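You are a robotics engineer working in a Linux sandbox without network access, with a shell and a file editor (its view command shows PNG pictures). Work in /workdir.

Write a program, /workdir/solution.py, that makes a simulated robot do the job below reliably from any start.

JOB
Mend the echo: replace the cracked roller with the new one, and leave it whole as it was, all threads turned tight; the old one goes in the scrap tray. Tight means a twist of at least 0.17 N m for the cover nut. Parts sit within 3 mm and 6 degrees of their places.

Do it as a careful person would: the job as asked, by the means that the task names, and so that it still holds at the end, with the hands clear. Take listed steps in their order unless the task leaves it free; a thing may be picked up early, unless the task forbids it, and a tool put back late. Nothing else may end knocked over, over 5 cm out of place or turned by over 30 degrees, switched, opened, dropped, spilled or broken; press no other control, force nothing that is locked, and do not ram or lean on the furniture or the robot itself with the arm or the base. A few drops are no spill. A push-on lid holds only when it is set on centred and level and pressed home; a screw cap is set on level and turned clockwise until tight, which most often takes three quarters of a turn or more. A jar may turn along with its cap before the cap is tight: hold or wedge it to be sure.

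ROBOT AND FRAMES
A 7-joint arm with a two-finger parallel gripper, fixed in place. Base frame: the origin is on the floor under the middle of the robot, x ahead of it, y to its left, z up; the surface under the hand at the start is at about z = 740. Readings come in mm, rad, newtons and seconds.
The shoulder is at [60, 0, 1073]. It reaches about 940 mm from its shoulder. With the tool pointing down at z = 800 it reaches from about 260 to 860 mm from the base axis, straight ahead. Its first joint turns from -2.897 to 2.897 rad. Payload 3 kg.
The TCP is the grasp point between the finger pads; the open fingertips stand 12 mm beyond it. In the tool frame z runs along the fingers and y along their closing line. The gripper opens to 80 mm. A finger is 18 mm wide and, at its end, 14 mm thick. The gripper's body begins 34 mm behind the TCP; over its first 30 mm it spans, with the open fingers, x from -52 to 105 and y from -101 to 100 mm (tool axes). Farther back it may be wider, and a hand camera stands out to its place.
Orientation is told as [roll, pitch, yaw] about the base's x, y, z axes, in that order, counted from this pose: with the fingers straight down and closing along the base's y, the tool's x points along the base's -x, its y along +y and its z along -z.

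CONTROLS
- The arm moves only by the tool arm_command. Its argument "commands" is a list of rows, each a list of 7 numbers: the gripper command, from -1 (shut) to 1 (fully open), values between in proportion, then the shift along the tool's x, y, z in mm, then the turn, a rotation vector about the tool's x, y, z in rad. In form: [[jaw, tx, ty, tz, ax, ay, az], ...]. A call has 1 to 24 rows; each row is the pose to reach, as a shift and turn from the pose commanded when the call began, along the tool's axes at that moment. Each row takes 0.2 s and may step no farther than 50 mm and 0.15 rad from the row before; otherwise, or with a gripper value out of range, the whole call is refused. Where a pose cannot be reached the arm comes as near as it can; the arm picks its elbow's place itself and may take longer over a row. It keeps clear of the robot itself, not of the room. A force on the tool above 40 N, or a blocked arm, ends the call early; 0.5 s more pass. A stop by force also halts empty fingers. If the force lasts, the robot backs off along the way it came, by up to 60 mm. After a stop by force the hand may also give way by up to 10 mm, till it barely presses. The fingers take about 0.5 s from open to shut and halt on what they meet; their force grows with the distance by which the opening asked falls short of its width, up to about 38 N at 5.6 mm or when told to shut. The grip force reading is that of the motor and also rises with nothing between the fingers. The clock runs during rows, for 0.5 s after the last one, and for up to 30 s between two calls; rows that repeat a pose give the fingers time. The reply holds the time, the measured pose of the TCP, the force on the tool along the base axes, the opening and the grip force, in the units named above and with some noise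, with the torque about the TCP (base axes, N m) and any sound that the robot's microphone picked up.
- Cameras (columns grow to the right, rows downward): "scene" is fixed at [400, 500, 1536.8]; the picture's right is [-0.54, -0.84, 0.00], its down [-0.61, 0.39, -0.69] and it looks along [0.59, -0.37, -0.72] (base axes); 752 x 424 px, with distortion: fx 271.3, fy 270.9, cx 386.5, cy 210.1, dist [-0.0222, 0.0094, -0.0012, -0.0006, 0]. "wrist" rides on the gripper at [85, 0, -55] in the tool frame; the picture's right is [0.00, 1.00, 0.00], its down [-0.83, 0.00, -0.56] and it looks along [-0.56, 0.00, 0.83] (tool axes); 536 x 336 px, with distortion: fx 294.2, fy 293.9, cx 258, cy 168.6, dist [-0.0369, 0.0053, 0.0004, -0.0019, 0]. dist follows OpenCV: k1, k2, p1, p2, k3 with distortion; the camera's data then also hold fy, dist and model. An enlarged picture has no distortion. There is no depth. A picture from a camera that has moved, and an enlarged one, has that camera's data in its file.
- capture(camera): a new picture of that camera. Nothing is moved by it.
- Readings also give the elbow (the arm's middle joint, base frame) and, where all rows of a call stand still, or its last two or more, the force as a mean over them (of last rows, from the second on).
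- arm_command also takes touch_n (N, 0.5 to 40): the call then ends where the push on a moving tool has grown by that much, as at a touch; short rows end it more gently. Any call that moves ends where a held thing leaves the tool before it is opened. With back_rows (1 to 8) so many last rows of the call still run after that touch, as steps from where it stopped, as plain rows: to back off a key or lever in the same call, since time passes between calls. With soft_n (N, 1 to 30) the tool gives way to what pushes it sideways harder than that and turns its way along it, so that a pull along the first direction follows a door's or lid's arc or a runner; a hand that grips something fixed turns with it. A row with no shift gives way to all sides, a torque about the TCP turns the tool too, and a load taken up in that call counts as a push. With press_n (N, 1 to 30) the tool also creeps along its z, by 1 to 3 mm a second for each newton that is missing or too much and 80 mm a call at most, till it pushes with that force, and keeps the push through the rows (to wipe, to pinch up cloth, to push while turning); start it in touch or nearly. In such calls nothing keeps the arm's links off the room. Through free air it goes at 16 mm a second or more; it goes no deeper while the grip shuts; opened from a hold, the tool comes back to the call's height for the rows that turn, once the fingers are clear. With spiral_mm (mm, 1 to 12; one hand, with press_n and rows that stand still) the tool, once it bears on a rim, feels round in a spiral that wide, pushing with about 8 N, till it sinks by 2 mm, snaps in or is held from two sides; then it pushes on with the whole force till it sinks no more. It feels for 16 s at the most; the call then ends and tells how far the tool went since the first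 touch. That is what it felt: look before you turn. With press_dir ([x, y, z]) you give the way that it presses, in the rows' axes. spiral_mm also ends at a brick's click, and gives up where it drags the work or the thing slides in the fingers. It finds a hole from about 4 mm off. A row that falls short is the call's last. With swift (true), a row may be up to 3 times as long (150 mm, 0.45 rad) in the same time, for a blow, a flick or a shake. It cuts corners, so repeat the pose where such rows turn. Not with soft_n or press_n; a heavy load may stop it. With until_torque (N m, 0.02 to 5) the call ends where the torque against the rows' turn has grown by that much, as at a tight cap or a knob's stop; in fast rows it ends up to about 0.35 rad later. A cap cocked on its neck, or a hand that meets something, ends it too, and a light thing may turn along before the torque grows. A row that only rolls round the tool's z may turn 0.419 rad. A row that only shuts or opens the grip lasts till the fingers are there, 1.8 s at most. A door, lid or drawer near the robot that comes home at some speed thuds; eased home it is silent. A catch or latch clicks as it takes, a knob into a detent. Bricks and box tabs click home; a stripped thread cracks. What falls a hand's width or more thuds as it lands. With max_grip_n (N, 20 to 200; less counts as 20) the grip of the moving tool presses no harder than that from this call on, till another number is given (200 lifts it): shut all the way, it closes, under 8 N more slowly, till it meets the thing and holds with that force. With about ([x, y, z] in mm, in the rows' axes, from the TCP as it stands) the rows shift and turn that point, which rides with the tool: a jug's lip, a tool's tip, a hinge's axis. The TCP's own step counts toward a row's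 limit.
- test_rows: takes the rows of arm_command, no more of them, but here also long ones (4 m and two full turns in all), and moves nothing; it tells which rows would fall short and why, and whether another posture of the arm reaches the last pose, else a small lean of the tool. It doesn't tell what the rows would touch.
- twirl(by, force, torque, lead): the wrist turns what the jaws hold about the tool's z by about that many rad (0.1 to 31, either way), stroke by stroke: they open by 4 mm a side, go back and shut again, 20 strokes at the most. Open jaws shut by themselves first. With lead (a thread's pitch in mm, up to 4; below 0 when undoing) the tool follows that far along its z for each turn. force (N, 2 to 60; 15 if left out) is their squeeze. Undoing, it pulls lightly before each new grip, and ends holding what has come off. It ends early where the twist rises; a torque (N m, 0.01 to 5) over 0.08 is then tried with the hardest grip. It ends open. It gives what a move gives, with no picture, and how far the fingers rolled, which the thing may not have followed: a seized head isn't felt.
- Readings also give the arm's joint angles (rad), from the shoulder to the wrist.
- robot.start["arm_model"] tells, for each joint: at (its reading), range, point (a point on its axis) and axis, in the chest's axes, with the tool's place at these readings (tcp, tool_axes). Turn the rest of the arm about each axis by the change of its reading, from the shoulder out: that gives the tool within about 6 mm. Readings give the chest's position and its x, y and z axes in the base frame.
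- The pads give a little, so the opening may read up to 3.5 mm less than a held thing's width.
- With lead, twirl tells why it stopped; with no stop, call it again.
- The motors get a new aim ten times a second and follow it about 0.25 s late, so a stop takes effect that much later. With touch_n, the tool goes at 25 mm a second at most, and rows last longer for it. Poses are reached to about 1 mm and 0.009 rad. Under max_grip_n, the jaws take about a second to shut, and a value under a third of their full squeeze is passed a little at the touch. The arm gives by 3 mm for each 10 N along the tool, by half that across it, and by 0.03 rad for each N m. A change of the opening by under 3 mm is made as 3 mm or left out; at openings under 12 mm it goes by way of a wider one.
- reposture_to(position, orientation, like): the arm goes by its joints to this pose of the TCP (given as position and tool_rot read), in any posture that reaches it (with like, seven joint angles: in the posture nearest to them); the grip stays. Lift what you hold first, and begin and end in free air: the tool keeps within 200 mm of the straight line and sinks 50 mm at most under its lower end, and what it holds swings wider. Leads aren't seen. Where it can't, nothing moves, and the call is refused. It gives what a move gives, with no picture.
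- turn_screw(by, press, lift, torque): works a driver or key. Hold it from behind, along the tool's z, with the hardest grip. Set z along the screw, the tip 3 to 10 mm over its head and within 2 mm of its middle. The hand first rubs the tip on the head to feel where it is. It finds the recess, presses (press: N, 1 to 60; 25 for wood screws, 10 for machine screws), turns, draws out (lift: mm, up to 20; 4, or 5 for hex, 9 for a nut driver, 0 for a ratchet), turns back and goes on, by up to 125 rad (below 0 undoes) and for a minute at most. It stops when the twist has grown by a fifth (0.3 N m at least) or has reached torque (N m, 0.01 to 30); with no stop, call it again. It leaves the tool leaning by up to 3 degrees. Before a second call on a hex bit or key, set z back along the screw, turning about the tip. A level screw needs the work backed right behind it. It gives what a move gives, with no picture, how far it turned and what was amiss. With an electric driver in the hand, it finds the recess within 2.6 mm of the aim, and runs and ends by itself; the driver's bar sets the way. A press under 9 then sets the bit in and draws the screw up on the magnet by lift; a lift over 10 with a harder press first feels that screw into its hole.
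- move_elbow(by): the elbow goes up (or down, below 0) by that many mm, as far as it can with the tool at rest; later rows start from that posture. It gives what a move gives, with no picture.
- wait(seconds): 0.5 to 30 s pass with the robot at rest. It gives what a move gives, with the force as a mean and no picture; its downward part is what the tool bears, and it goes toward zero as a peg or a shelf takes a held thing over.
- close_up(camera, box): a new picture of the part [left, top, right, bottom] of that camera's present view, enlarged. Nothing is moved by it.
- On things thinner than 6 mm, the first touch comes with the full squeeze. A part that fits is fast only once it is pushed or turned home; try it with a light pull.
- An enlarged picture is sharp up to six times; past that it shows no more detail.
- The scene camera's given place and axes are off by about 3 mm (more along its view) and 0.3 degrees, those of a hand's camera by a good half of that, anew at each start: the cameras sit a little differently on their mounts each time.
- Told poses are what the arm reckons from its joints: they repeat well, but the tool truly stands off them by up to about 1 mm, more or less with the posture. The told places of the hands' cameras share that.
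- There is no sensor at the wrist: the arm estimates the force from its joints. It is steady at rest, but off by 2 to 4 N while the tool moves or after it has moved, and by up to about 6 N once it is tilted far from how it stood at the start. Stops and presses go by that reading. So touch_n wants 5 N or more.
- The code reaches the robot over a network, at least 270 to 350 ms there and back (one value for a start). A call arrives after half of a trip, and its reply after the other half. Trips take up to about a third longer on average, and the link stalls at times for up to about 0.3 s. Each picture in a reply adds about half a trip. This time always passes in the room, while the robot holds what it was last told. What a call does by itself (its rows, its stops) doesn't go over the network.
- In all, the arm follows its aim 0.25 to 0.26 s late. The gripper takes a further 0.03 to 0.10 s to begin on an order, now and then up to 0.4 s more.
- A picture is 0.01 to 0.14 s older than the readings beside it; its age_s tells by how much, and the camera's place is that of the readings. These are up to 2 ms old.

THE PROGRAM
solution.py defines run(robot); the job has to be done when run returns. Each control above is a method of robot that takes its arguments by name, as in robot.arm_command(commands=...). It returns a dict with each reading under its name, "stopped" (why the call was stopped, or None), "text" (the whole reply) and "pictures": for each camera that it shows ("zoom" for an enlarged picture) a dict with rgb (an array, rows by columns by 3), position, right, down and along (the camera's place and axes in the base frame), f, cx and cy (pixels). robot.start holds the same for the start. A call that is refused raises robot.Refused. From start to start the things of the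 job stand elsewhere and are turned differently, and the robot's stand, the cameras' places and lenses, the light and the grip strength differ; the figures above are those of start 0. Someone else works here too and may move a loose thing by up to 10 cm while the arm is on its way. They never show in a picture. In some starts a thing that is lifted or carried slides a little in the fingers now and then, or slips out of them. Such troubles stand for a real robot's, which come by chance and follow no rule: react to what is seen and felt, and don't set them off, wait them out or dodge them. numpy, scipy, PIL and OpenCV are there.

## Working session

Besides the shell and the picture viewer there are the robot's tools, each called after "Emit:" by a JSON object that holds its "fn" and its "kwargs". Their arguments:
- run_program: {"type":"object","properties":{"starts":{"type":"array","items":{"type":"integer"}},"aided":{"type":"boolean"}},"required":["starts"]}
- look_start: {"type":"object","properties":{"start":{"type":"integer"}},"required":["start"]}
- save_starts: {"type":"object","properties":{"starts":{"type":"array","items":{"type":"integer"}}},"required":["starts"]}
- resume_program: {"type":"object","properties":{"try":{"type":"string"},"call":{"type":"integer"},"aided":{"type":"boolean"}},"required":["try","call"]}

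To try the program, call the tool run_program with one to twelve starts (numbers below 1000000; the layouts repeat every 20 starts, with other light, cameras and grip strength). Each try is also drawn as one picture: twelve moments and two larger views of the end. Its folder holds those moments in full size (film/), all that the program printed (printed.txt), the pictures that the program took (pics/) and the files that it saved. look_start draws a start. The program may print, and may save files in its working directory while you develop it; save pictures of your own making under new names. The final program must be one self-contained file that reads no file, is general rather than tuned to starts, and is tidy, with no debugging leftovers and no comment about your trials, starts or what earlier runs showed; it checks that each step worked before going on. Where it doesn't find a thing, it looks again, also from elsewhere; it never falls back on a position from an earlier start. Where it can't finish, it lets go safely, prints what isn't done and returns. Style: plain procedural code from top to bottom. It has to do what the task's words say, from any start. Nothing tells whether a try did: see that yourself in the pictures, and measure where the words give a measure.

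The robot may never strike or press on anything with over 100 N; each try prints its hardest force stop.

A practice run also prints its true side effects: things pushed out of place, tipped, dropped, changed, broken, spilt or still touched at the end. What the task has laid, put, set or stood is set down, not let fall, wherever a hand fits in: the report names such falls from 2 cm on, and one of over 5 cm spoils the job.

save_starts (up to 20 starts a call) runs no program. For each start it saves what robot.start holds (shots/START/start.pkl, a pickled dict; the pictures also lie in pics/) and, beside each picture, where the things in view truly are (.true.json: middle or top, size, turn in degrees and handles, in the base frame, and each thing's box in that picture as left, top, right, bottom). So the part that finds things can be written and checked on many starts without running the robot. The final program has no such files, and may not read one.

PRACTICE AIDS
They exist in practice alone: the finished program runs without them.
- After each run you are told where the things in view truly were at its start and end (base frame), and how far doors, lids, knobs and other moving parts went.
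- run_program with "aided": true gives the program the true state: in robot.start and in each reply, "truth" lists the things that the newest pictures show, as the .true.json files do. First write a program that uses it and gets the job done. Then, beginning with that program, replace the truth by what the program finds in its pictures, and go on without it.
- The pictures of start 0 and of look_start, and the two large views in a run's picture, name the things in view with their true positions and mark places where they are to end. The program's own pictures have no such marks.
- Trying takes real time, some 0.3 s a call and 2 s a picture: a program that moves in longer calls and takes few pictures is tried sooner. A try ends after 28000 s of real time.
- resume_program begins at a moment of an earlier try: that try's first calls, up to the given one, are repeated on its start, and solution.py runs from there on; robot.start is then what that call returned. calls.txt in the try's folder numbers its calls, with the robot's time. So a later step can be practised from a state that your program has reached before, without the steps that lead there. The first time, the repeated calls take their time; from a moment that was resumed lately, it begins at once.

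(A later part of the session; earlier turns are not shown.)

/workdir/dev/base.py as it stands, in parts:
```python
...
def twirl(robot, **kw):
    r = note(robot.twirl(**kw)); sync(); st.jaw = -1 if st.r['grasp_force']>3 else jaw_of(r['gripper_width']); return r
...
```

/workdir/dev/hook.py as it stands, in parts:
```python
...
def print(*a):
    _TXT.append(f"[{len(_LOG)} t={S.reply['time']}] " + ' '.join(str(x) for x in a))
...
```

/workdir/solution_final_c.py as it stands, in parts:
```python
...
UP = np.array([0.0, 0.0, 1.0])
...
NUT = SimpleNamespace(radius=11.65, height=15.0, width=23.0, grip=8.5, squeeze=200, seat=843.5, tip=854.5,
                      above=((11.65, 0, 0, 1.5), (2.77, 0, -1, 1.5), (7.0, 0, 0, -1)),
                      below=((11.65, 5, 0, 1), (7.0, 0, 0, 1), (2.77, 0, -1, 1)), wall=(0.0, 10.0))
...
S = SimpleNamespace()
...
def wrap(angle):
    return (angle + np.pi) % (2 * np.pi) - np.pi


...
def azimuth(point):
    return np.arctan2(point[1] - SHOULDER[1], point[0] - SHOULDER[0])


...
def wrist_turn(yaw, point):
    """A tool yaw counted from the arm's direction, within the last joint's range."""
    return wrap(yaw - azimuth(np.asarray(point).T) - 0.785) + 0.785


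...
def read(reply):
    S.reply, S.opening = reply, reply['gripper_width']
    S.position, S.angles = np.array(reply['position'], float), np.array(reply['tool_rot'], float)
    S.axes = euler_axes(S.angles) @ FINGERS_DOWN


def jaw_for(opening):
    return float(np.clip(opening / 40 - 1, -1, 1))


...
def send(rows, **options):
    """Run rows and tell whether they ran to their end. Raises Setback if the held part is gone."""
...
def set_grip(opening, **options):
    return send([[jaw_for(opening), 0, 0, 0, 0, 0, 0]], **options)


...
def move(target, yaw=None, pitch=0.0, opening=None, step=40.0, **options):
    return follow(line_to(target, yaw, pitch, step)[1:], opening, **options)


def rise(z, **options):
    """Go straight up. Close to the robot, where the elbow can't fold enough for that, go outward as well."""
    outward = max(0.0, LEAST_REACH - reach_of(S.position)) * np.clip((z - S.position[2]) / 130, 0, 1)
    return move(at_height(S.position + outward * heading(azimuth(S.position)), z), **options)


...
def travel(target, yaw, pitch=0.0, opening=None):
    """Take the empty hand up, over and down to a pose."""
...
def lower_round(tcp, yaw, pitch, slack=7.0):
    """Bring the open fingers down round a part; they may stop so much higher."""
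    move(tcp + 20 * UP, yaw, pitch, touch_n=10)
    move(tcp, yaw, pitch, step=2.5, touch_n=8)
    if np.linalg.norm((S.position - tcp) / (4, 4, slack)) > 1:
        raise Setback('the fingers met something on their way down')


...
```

```bash
cd /workdir && for k in runs/024_* runs/025_* runs/026_* runs/027_* runs/029_*; do echo "=== $k $(wc -l < $k/solution.py)"; tail -30 $k/printed.txt | cut -c1-230; done; echo; grep -i "twist\|torque" runs/030_start100/printed.txt | head -5 | cut -c1-250
```

```text
=== runs/024_start119 17
open (0.07, 2.065) (0.08, 2.065) [([665.0, 295.0, 844.0], 81.0), ([790.0, 144.0, 844.0], -81.0)]
shut (-0.04, 2.061) (0.01, 2.061) [([665.0, 295.0, 844.0], 81.0), ([790.0, 144.0, 844.0], -80.0)]
cw 0 (-0.04, 2.051) None [([665.0, 295.0, 844.0], 81.0), ([790.0, 144.0, 844.0], -80.0)]
cw 1 (0.01, 2.04) None [([665.0, 295.0, 844.0], 81.0), ([790.0, 144.0, 844.0], -80.0)]
cw 2 (-0.02, 2.03) None [([665.0, 295.0, 844.0], 81.0), ([790.0, 144.0, 844.0], -80.0)]
cw 3 (0.07, 2.018) None [([665.0, 295.0, 844.0], 81.0), ([790.0, 144.0, 844.0], -80.0)]
cw 4 (0.08, 2.007) None [([665.0, 295.0, 844.0], 81.0), ([790.0, 144.0, 844.0], -80.0)]
cw 5 (0.1, 1.996) None [([665.0, 295.0, 844.0], 81.0), ([790.0, 144.0, 844.0], -80.0)]
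cw 6 (0.07, 1.981) None [([665.0, 295.0, 844.0], 81.0), ([790.0, 144.0, 844.0], -80.0)]
cw 7 (0.12, 1.972) None [([665.0, 295.0, 844.0], 81.0), ([790.0, 144.0, 844.0], -81.0)]
cw 8 (0.13, 1.96) None [([665.0, 295.0, 844.0], 81.0), ([790.0, 144.0, 844.0], -81.0)]
cw 9 (0.12, 1.944) None [([665.0, 295.0, 844.0], 81.0), ([790.0, 144.0, 844.0], -81.0)]
open (0.07, 2.045) [([665.0, 295.0, 844.0], 81.0), ([790.0, 144.0, 844.0], -81.0)]
=== runs/025_start119 18
open (0.067, 0.007, 2.065) [81.0, -81.0]
shut (-0.042, 0.021, 2.061) [81.0, -80.0]
cw 0 (-0.017, 0.015, 2.025) None 22.4 [81.0, -80.0]
cw 1 (0.137, 0.027, 1.986) None 22.4 [81.0, -80.0]
cw 2 (0.223, 0.022, 1.948) None 22.7 [81.0, -81.0]
cw 3 (0.192, 0.027, 1.908) None 22.7 [81.0, -82.0]
cw 4 (0.268, 0.025, 1.871) None 22.7 [81.0, -84.0]
cw 5 (0.277, 0.012, 1.831) None 22.7 [81.0, -85.0]
cw 6 (0.227, 0.037, 1.787) None 22.7 [81.0, -85.0]
cw 7 (0.223, 0.03, 1.751) None 22.7 [81.0, -86.0]
cw 8 (0.143, 0.063, 1.705) None 23.0 [81.0, -86.0]
cw 9 (0.085, 0.05, 1.67) None 23.0 [81.0, -86.0]
cw 10 (0.01, 0.025, 1.625) None 23.0 [81.0, -87.0]
cw 11 (0.09, 0.056, 1.586) None 23.0 [81.0, -87.0]
cw 12 (-0.055, 0.035, 1.545) None 23.0 [81.0, -86.0]
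cw 13 (-0.003, 0.034, 1.504) None 22.7 [81.0, -86.0]
cw 14 (-0.118, 0.025, 1.466) None 22.7 [81.0, -84.0]
cw 15 (-0.05, 0.07, 1.426) None 22.4 [81.0, -84.0]
open (-0.035, 0.008, 1.426) [81.0, -84.0]
open, turned on (-0.128, 0.007, 1.328) [81.0, -84.0]
=== runs/026_start119 24
free 0.04 [0.03, 0.01, 0.0, -0.03, -0.04, -0.11]
free -0.04 [-0.07, -0.01, -0.1, -0.1, -0.02, -0.01]
shut (-0.1, 2.064) -80.0
turn -0.04 -0.09/-78/22.7 -0.02/-75/22.7 -0.05/-73/22.7 -0.03/-70/22.4 0.01/-67/22.4 0.02/-65/22.4 0.04/-62/22.4 0.01/-60/22.4 0.02/-57/22.4 -0.04/-55/22.4 -0.01/-52/22.4 -0.1/-50/22.4 -0.1/-48/22.4 -0.03/-46/22.4 -0.1/-43/22.4 -0
turn 0.04 -0.06/-38/22.4 -0.05/-41/22.4 -0.06/-43/22.4 -0.05/-45/22.4 -0.17/-47/22.4 -0.21/-49/22.4 -0.15/-52/22.4 -0.06/-54/22.4 0.05/-56/22.4 0.07/-58/22.4 -0.04/-61/22.4 0.04/-62/22.4 0.04/-65/22.4 0.08/-67/22.4 0.09/-69/22.4 -
open (-0.01, 1.822) -85.0
=== runs/027_start119 21
open 0.07 -50.0 [0.0, 0.007, -0.815]
shut 0.08 -50.0 23.0 43.6
turn 0.04 -49:0.09/-53/23.0 -51:0.15/-55/23.0 -54:0.1/-58/23.0 -56:0.06/-60/23.0 -58:-0.01/-62/23.0 -60:0.03/-64/23.0 -63:0.1/-66/23.0 -65:0.1/-69/23.0 -67:0.09/-71/23.0 -69:0.16/-73/23.0 -71:0.22/-75/23.0 -74:0.11/-75/23.0 -76:0.
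turn -0.04 -100:0.03/-83/22.7 -98:-0.06/-83/22.4 -96:-0.08/-82/22.4 -93:-0.04/-80/22.7 -91:-0.05/-78/22.7 -89:-0.07/-76/22.7 -86:0.04/-73/22.7 -84:0.01/-71/22.7 -82:0.06/-68/22.7 -79:0.03/-66/22.4 -77:0.08/-64/22.4 -74:0.13/-61/22
turn 0.04 -45:0.07/-31/22.4 -47:0.04/-33/22.4 -49:0.09/-35/22.4 -51:0.1/-37/22.4 -54:0.17/-40/22.4 -56:0.1/-42/22.4 -58:0.11/-44/22.4 -60:0.04/-46/22.4 -63:0.04/-49/22.4 -65:0.07/-51/22.4 -67:0.04/-53/22.4 -70:0.1/-56/22.4 -72:0.0
open 0.07 -86.0
=== runs/029_start119 38
stop -25>-41(0.33) -28>-40(0.2) -30>-39(0.28) -30>-40(0.04) -30>-39(-0.04) -30>-40(0.06)
open -29>-40(-0.01) -30>-40(0.03) -29>-39(0.0) -30>-40(0.09) -30>-40(0.11) -30>-40(-0.02)
repeat [-40.0, -41.0, -41.0, -41.0, -41.0, -42.0, -42.0, -42.0, -42.0, -43.0]

twist [0.24, 0.26, 0.17, 0.01, 0.05, 0.17, 0.13, -0.12, -0.02, 0.18, 0.24, 0.25, 0.29, 0.38, 0.05, -0.11, -0.23, -0.2, 0.26, 0.22]
twist [0.07, 0.16, 0.04, 0.24, 0.16, 0.28, 0.11, 0.09, 0.16, 0.14, -0.04, 0.19, 0.2, 0.22, 0.12, 0.2, 0.05, -0.22, 0.19, 0.41]
```

```bash
cd /workdir && cat > dev/gauge.py <<'E'


def _moment(n):
    values = []
    for _ in range(n):
        read(S.robot.wait(seconds=0.5))
        values.append(S.reply['moment'][2])
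    return np.mean(values), np.std(values) / np.sqrt(n)


def _nut(xy):
    r = S.robot.capture(camera='wrist')
    return min([t for t in r['truth'] if 'nut' in t['name']], key=lambda t: np.linalg.norm(np.array(t['centre'][:2]) - xy))['yaw']


def _flats(tcp, a):
    want = azimuth(tcp) + 0.6
    return want + wrap(12 * (np.radians(a + 15) - want)) / 12


def _shut():
    send([[jaw, 0, 0, 0, 0, 0, 0] for jaw in (jaw_for(NUT.width - 2), -1, -1)], max_grip_n=200)


def run(robot):
    S.robot, S.items, S.held, S.mount, S.heard = robot, [], None, np.zeros(6), ''
    read(robot.start)
    S.jaw = jaw_for(S.opening)
    for xy in _NUTS:
        tcp = np.array([*xy, NUT.seat + NUT.grip])
        travel(tcp + 60 * UP, azimuth(tcp) + 0.6, 0.0, NUT.width + 10)
        a0 = _nut(xy); yaw = _flats(tcp, a0)
        lower_round(tcp, yaw, 0.0)
        zero = _moment(3)[0]
        _shut()
        print('nut', xy, 'yaw', a0, '->', _nut(xy), 'opening', S.opening, 'grip', S.reply['grasp_force'], 'zero %.3f' % zero)
        for k in range(6):
            send([[-1, 0, 0, 0, 0, 0, 0.04]] * 2)
            m = _moment(8)
            print('  hand +%.2f rad: twist %.3f +- %.3f nut %s' % (0.04 * (k + 1), m[0] - zero, m[1], _nut(xy)))
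        set_grip(NUT.width + 10)
        print('  let go: %.3f' % (_moment(3)[0] - zero), _nut(xy))
        for rep in range(2):
            move(tcp, _flats(tcp, _nut(xy))); _shut()
            send([[-1, 0, 0, 0, 0, 0, -a] for a in (0.3, 0.6, 0.9, 0.9)])
            set_grip(NUT.width + 9); move(tcp, azimuth(tcp) + 1.6)
            b = _nut(xy)
            r = robot.twirl(by=3.0, torque=0.17, lead=0.8); read(r); S.jaw = jaw_for(NUT.width + 9)
            print('  twirl 0.17:', b, '->', _nut(xy), '(program left it at', a0, ')', [l for l in r['text'].split('\n') if 'rolled' in l or 'twist' in l])
        rise(1000.0)
E
(cat solution_final_c.py; echo; echo "_NUTS = [(508,129),(629,-25)]"; cat dev/gauge.py) > solution.py
```

```text
(no output)
```

Emit:
{"fn": "resume_program", "kwargs": {"try": "051_start224", "call": 434, "aided": true}}

```text
start 224: the program ran to its end; ended at 1245 s after 186 calls; force stops 0; side effects: none; picture: runs/053_start224/film.png
truly, at the start (base frame, mm): tape echo middle [585.0, 65.0, 794.0], turned -52.0 degrees; new roller middle [657.0, 274.0, 747.0], turned -77.0 degrees; head cover middle [570.0, 53.0, 826.0], turned -52.0 degrees; cover nut middle [509.0, 130.0, 844.0], turned -52.0 degrees; cover nut middle [630.0, -24.0, 844.0], turned -52.0 degrees; scrap tray top [749.0, 196.0, 744.0], turned 141.0 degrees; caddy middle [328.0, 399.0, 766.0], turned -45.0 degrees
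truly, at the end (base frame, mm): tape echo middle [584.0, 64.0, 794.0], turned -52.0 degrees; head cover middle [569.0, 52.0, 826.0], turned -52.0 degrees; cover nut middle [508.0, 129.0, 844.0], turned -68.0 degrees; cover nut middle [629.0, -25.0, 844.0], turned 119.0 degrees; cracked roller middle [751.0, 199.0, 751.0], turned -54.0 degrees; scrap tray top [749.0, 196.0, 744.0], turned 141.0 degrees; scrap tray middle [749.0, 196.0, 753.0], turned 141.0 degrees
nut (508, 129) yaw -86.0 -> -86.0 opening 22.6 grip 41.0 zero 0.040
  hand +0.04 rad: twist 0.099 +- 0.023 nut -87.0
  hand +0.08 rad: twist 0.106 +- 0.022 nut -87.0
  hand +0.12 rad: twist 0.134 +- 0.019 nut -89.0
  hand +0.16 rad: twist 0.078 +- 0.024 nut -89.0
  hand +0.20 rad: twist 0.132 +- 0.027 nut -90.0
  hand +0.24 rad: twist 0.046 +- 0.029 nut -90.0
  let go: -0.040 -90.0
  twirl 0.17: -72.0 -> -72.0 (program left it at -86.0 ) ['fingers rolled: 0.035', 'stopped: the twist at the wrist rose to the torque asked for']
  twirl 0.17: -21.0 -> -68.0 (program left it at -86.0 ) ['fingers rolled: 1.047', 'stopped: the twist at the wrist rose to the torque asked for']
nut (629, -25) yaw 96.0 -> 96.0 opening 22.6 grip 39.9 zero -0.007
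  hand +0.04 rad: twist 0.087 +- 0.021 nut 95.0
  hand +0.08 rad: twist 0.172 +- 0.029 nut 95.0
  hand +0.12 rad: twist 0.132 +- 0.034 nut 93.0
  hand +0.16 rad: twist 0.105 +- 0.017 nut 93.0
  hand +0.20 rad: twist -0.038 +- 0.018 nut 92.0
  hand +0.24 rad: twist -0.037 +- 0.020 nut 92.0
  let go: -0.137 92.0
  twirl 0.17: 111.0 -> 110.0 (program left it at 96.0 ) ['fingers rolled: 1.414', 'stopped: the twist at the wrist rose to the torque asked for']
  twirl 0.17: 162.0 -> 119.0 (program left it at 96.0 ) ['fingers rolled: 0.559', 'stopped: the twist at the wrist rose to the torque asked for']
```

```bash
cd /workdir && cp solution_final_c.py solution.py
```

```text
(no output)
```

```bash
cd /workdir && python3 - <<'E'
s=open('dev/gauge.py').read()
head=s[:s.index('def run(robot)')]
open('dev/gauge2.py','w').write(head+'''def _stroke(tcp, squeeze=200, offset=0.0, **options):
    jaw = jaw_for(NUT.width + 9); yaw = azimuth(tcp) + 0.3 + np.pi / 2 + offset
    turn = wrist_turn(S.angles[2], tcp) - wrist_turn(yaw, tcp)
    send([[jaw, 0, 0, 0, 0, 0, angle] for angle in np.linspace(0, turn, int(abs(turn) / 0.4) + 2)])
    move(tcp, yaw)
    turns = [[-1, 0, 0, 0, 0, 0, np.pi * k / 8] for k in (1, 2, 3, 4, 5, 6, 7, 8, 8)]
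    send([[jaw_for(NUT.width - 2), 0, 0, 0, 0, 0, 0], [-1, 0, 0, 0, 0, 0, 0]] + turns, max_grip_n=squeeze, **options)
    g = S.reply['grasp_force']
    set_grip(NUT.width + 9)
    return g


def run(robot):
    S.robot, S.items, S.held, S.mount, S.heard = robot, [], None, np.zeros(6), ''
    read(robot.start)
    S.jaw = jaw_for(S.opening)
    for xy in _NUTS:
        tcp = np.array([*xy, NUT.seat + NUT.grip])
        travel(tcp + 60 * UP, azimuth(tcp) + 0.6, 0.0, NUT.width + 10)
        a0 = _nut(xy); yaw = _flats(tcp, a0)
        lower_round(tcp, yaw, 0.0)
        print('nut', xy, 'as found', a0)
        for squeeze in (20, 200, 200):
            g = _stroke(tcp, squeeze)
            print('  stroke with grip', g, '->', _nut(xy))
        move(tcp, _flats(tcp, _nut(xy))); _shut()
        send([[-1, 0, 0, 0, 0, 0, -a] for a in (0.3, 0.6, 0.9, 1.2, 1.5, 1.5)])
        set_grip(NUT.width + 9)
        print('  loosened', _nut(xy))
        for squeeze in (20, 28, 36, 200):
            g = _stroke(tcp, squeeze)
            print('  stroke with grip', g, '->', _nut(xy))
        print('  heard', repr(S.heard))
        rise(1000.0)
''')
E
(cat solution_final_c.py; echo; echo "_NUTS = [(509,130),(630,-24)]"; cat dev/gauge2.py) > solution.py
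```

```text
(no output)
```

Emit:
{"fn": "resume_program", "kwargs": {"try": "051_start224", "call": 1, "aided": true}}

```text
start 224: the program ran to its end; ended at 170 s after 93 calls; force stops 0; side effects: none; picture: runs/054_start224/film.png
truly, at the start (base frame, mm): tape echo middle [585.0, 65.0, 794.0], turned -52.0 degrees; new roller middle [657.0, 274.0, 747.0], turned -77.0 degrees; head cover middle [570.0, 53.0, 826.0], turned -52.0 degrees; cover nut middle [509.0, 130.0, 844.0], turned -52.0 degrees; cover nut middle [630.0, -24.0, 844.0], turned -52.0 degrees; scrap tray top [749.0, 196.0, 744.0], turned 141.0 degrees; caddy middle [328.0, 399.0, 766.0], turned -45.0 degrees
truly, at the end (base frame, mm): tape echo middle [585.0, 65.0, 794.0], turned -52.0 degrees; new roller middle [657.0, 274.0, 747.0], turned -77.0 degrees; head cover middle [569.0, 53.0, 826.0], turned -52.0 degrees; cover nut middle [509.0, 130.0, 844.0], turned -91.0 degrees; cover nut middle [629.0, -25.0, 844.0], turned -91.0 degrees; scrap tray top [749.0, 196.0, 744.0], turned 141.0 degrees; scrap tray middle [749.0, 196.0, 753.0], turned 141.0 degrees
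nut (509, 130) as found -52.0
  stroke with grip 17.4 -> -75.0
  stroke with grip 40.9 -> -91.0
  stroke with grip 40.1 -> -92.0
  loosened -8.0
  stroke with grip 19.8 -> -73.0
  stroke with grip 21.9 -> -81.0
  stroke with grip 32.6 -> -84.0
  stroke with grip 40.4 -> -91.0
  heard ''
nut (630, -24) as found -52.0
  stroke with grip 20.5 -> -74.0
  stroke with grip 39.0 -> -90.0
  stroke with grip 40.5 -> -91.0
  loosened -7.0
  stroke with grip 20.3 -> -76.0
  stroke with grip 23.9 -> -80.0
  stroke with grip 31.8 -> -84.0
  stroke with grip 39.1 -> -91.0
  heard ''
```

```bash
cd /workdir && cp solution_final_c.py solution.py
```

```text
(no output)
```

```bash
cd /workdir && python3 - <<'E'
s=open('dev/gauge2.py').read()
head=s[:s.index('def run(robot)')]
open('dev/gauge3.py','w').write(head+'''def _try(tcp, xy, a, threshold):
    move(tcp, _flats(tcp, a)); _shut(); start = S.angles[2]
    done = send([[-1, 0, 0, 0, 0, 0, 0.015 * (k + 1)] for k in range(16)], until_torque=threshold)
    turned = np.degrees(wrap(start - S.angles[2]))
    held = _moment(4)[0]
    set_grip(NUT.width + 9)
    free = _moment(1)[0]
    b = _nut(xy)
    print('  limit %.2f: %s hand %4.1f deg, nut %s -> %s, twist at rest %.2f' % (threshold, 'ran ' if done else 'STOP', turned, a, b, held - free))
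    return b


def run(robot):
    S.robot, S.items, S.held, S.mount, S.heard = robot, [], None, np.zeros(6), ''
    read(robot.start)
    S.jaw = jaw_for(S.opening)
    for xy in _NUTS:
        tcp = np.array([*xy, NUT.seat + NUT.grip])
        travel(tcp + 60 * UP, azimuth(tcp) + 0.6, 0.0, NUT.width + 10)
        a = _nut(xy)
        lower_round(tcp, _flats(tcp, a), 0.0)
        print('nut', xy, 'as found', a)
        _shut(); send([[-1, 0, 0, 0, 0, 0, -a] for a in (0.3, 0.6, 0.9, 1.2, 1.5, 1.5)]); set_grip(NUT.width + 9)
        a = _nut(xy)
        print(' loose')
        for threshold in (0.17, 0.13, 0.10, 0.07, 0.05):
            a = _try(tcp, xy, a, threshold)
        print(' seated')
        for threshold in (0.13, 0.17, 0.22, 0.28, 0.35, 0.45):
            for rep in range(7):
                b = _try(tcp, xy, a, threshold)
                a, gain = b, a - b
                if gain < 2 and rep: break
        _stroke(tcp)
        print('  plain stroke', _nut(xy), 'heard', repr(S.heard))
        rise(1000.0)
''')
E
(cat solution_final_c.py; echo; echo "_NUTS = [(509,130),(630,-24)]"; cat dev/gauge3.py) > solution.py
```

```text
(no output)
```

Emit:
{"fn": "resume_program", "kwargs": {"try": "051_start224", "call": 1, "aided": true}}

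```text
start 224: the program ran to its end; ended at 750 s after 489 calls; force stops 0; side effects: none; picture: runs/055_start224/film.png
truly, at the start (base frame, mm): tape echo middle [585.0, 65.0, 794.0], turned -52.0 degrees; new roller middle [657.0, 274.0, 747.0], turned -77.0 degrees; head cover middle [570.0, 53.0, 826.0], turned -52.0 degrees; cover nut middle [509.0, 130.0, 844.0], turned -52.0 degrees; cover nut middle [630.0, -24.0, 844.0], turned -52.0 degrees; scrap tray top [749.0, 196.0, 744.0], turned 141.0 degrees; caddy middle [328.0, 399.0, 766.0], turned -45.0 degrees
truly, at the end (base frame, mm): tape echo middle [585.0, 65.0, 794.0], turned -52.0 degrees; new roller middle [657.0, 274.0, 747.0], turned -77.0 degrees; head cover middle [569.0, 53.0, 826.0], turned -52.0 degrees; cover nut middle [509.0, 130.0, 844.0], turned -91.0 degrees; cover nut middle [630.0, -24.0, 844.0], turned -92.0 degrees; scrap tray top [749.0, 196.0, 744.0], turned 141.0 degrees; scrap tray middle [749.0, 196.0, 753.0], turned 141.0 degrees
STOP hand  0.9 deg, nut -67.0 -> -67.0, twist at rest -0.02
  limit 0.22: STOP hand  5.8 deg, nut -67.0 -> -73.0, twist at rest -0.08
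  limit 0.22: STOP hand  0.7 deg, nut -73.0 -> -73.0, twist at rest -0.01
  limit 0.28: STOP hand  2.0 deg, nut -73.0 -> -74.0, twist at rest 0.03
  limit 0.28: STOP hand  1.0 deg, nut -74.0 -> -74.0, twist at rest 0.02
  limit 0.35: STOP hand  8.3 deg, nut -74.0 -> -80.0, twist at rest 0.07
  limit 0.35: STOP hand  5.0 deg, nut -80.0 -> -82.0, twist at rest 0.11
  limit 0.35: STOP hand  2.5 deg, nut -82.0 -> -83.0, twist at rest 0.05
  limit 0.45: STOP hand  5.3 deg, nut -83.0 -> -85.0, twist at rest 0.10
  limit 0.45: ran  hand 13.6 deg, nut -85.0 -> -88.0, twist at rest 0.08
  limit 0.45: STOP hand  5.0 deg, nut -88.0 -> -89.0, twist at rest 0.14
  plain stroke -91.0 heard ''
nut (630, -24) as found -52.0
 loose
  limit 0.17: ran  hand 13.8 deg, nut 34.0 -> 21.0, twist at rest -0.01
  limit 0.13: ran  hand 13.4 deg, nut 21.0 -> 7.0, twist at rest -0.00
  limit 0.10: ran  hand 13.8 deg, nut 7.0 -> -7.0, twist at rest 0.03
  limit 0.07: ran  hand 13.5 deg, nut -7.0 -> -20.0, twist at rest 0.00
  limit 0.05: STOP hand  3.2 deg, nut -20.0 -> -23.0, twist at rest -0.01
 seated
  limit 0.13: STOP hand  5.3 deg, nut -23.0 -> -29.0, twist at rest 0.00
  limit 0.13: ran  hand 13.6 deg, nut -29.0 -> -42.0, twist at rest 0.02
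  limit 0.13: ran  hand 13.6 deg, nut -42.0 -> -56.0, twist at rest 0.05
  limit 0.13: STOP hand  7.7 deg, nut -56.0 -> -63.0, twist at rest 0.01
  limit 0.13: STOP hand  3.6 deg, nut -63.0 -> -67.0, twist at rest 0.00
  limit 0.13: STOP hand  0.8 deg, nut -67.0 -> -67.0, twist at rest 0.04
  limit 0.17: STOP hand  0.6 deg, nut -67.0 -> -68.0, twist at rest -0.03
  limit 0.17: STOP hand  0.2 deg, nut -68.0 -> -68.0, twist at rest 0.00
  limit 0.22: STOP hand  1.0 deg, nut -68.0 -> -69.0, twist at rest -0.04
  limit 0.22: STOP hand  0.6 deg, nut -69.0 -> -69.0, twist at rest -0.02
  limit 0.28: STOP hand 11.6 deg, nut -69.0 -> -79.0, twist at rest 0.07
  limit 0.28: STOP hand  1.1 deg, nut -79.0 -> -79.0, twist at rest 0.02
  limit 0.35: ran  hand 13.2 deg, nut -79.0 -> -87.0, twist at rest 0.13
  limit 0.35: STOP hand  1.6 deg, nut -87.0 -> -87.0, twist at rest 0.11
  limit 0.45: ran  hand 13.2 deg, nut -87.0 -> -89.0, twist at rest 0.06
  limit 0.45: ran  hand 13.2 deg, nut -89.0 -> -91.0, twist at rest 0.11
  limit 0.45: STOP hand  3.0 deg, nut -91.0 -> -92.0, twist at rest 0.04
  plain stroke -92.0 heard ''
```

```bash
cd /workdir && cp solution_final_c.py solution.py
```

```text
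(no output)
```

```bash
cd /workdir && cmp solution.py solution_final_c.py && cmp solution.py runs/051_start235/solution.py && echo "same as the validated build"; python3 -c "import ast;ast.parse(open('solution.py').read())"; grep -n "open(\|truth\|pickle\|imwrite\|imread\|_NUTS\|_DROP" solution.py; awk 'length>120' solution.py | wc -l; grep -c "Trying again" runs/051_start*/printed.txt | tr '\n' ' '
```

```text
same as the validated build
0
runs/051_start224/printed.txt:0 runs/051_start225/printed.txt:0 runs/051_start226/printed.txt:0 runs/051_start227/printed.txt:0 runs/051_start228/printed.txt:0 runs/051_start229/printed.txt:0 runs/051_start230/printed.txt:0 runs/051_start231/printed.txt:0 runs/051_start232/printed.txt:0 runs/051_start233/printed.txt:0 runs/051_start234/printed.txt:0 runs/051_start235/printed.txt:0 
```

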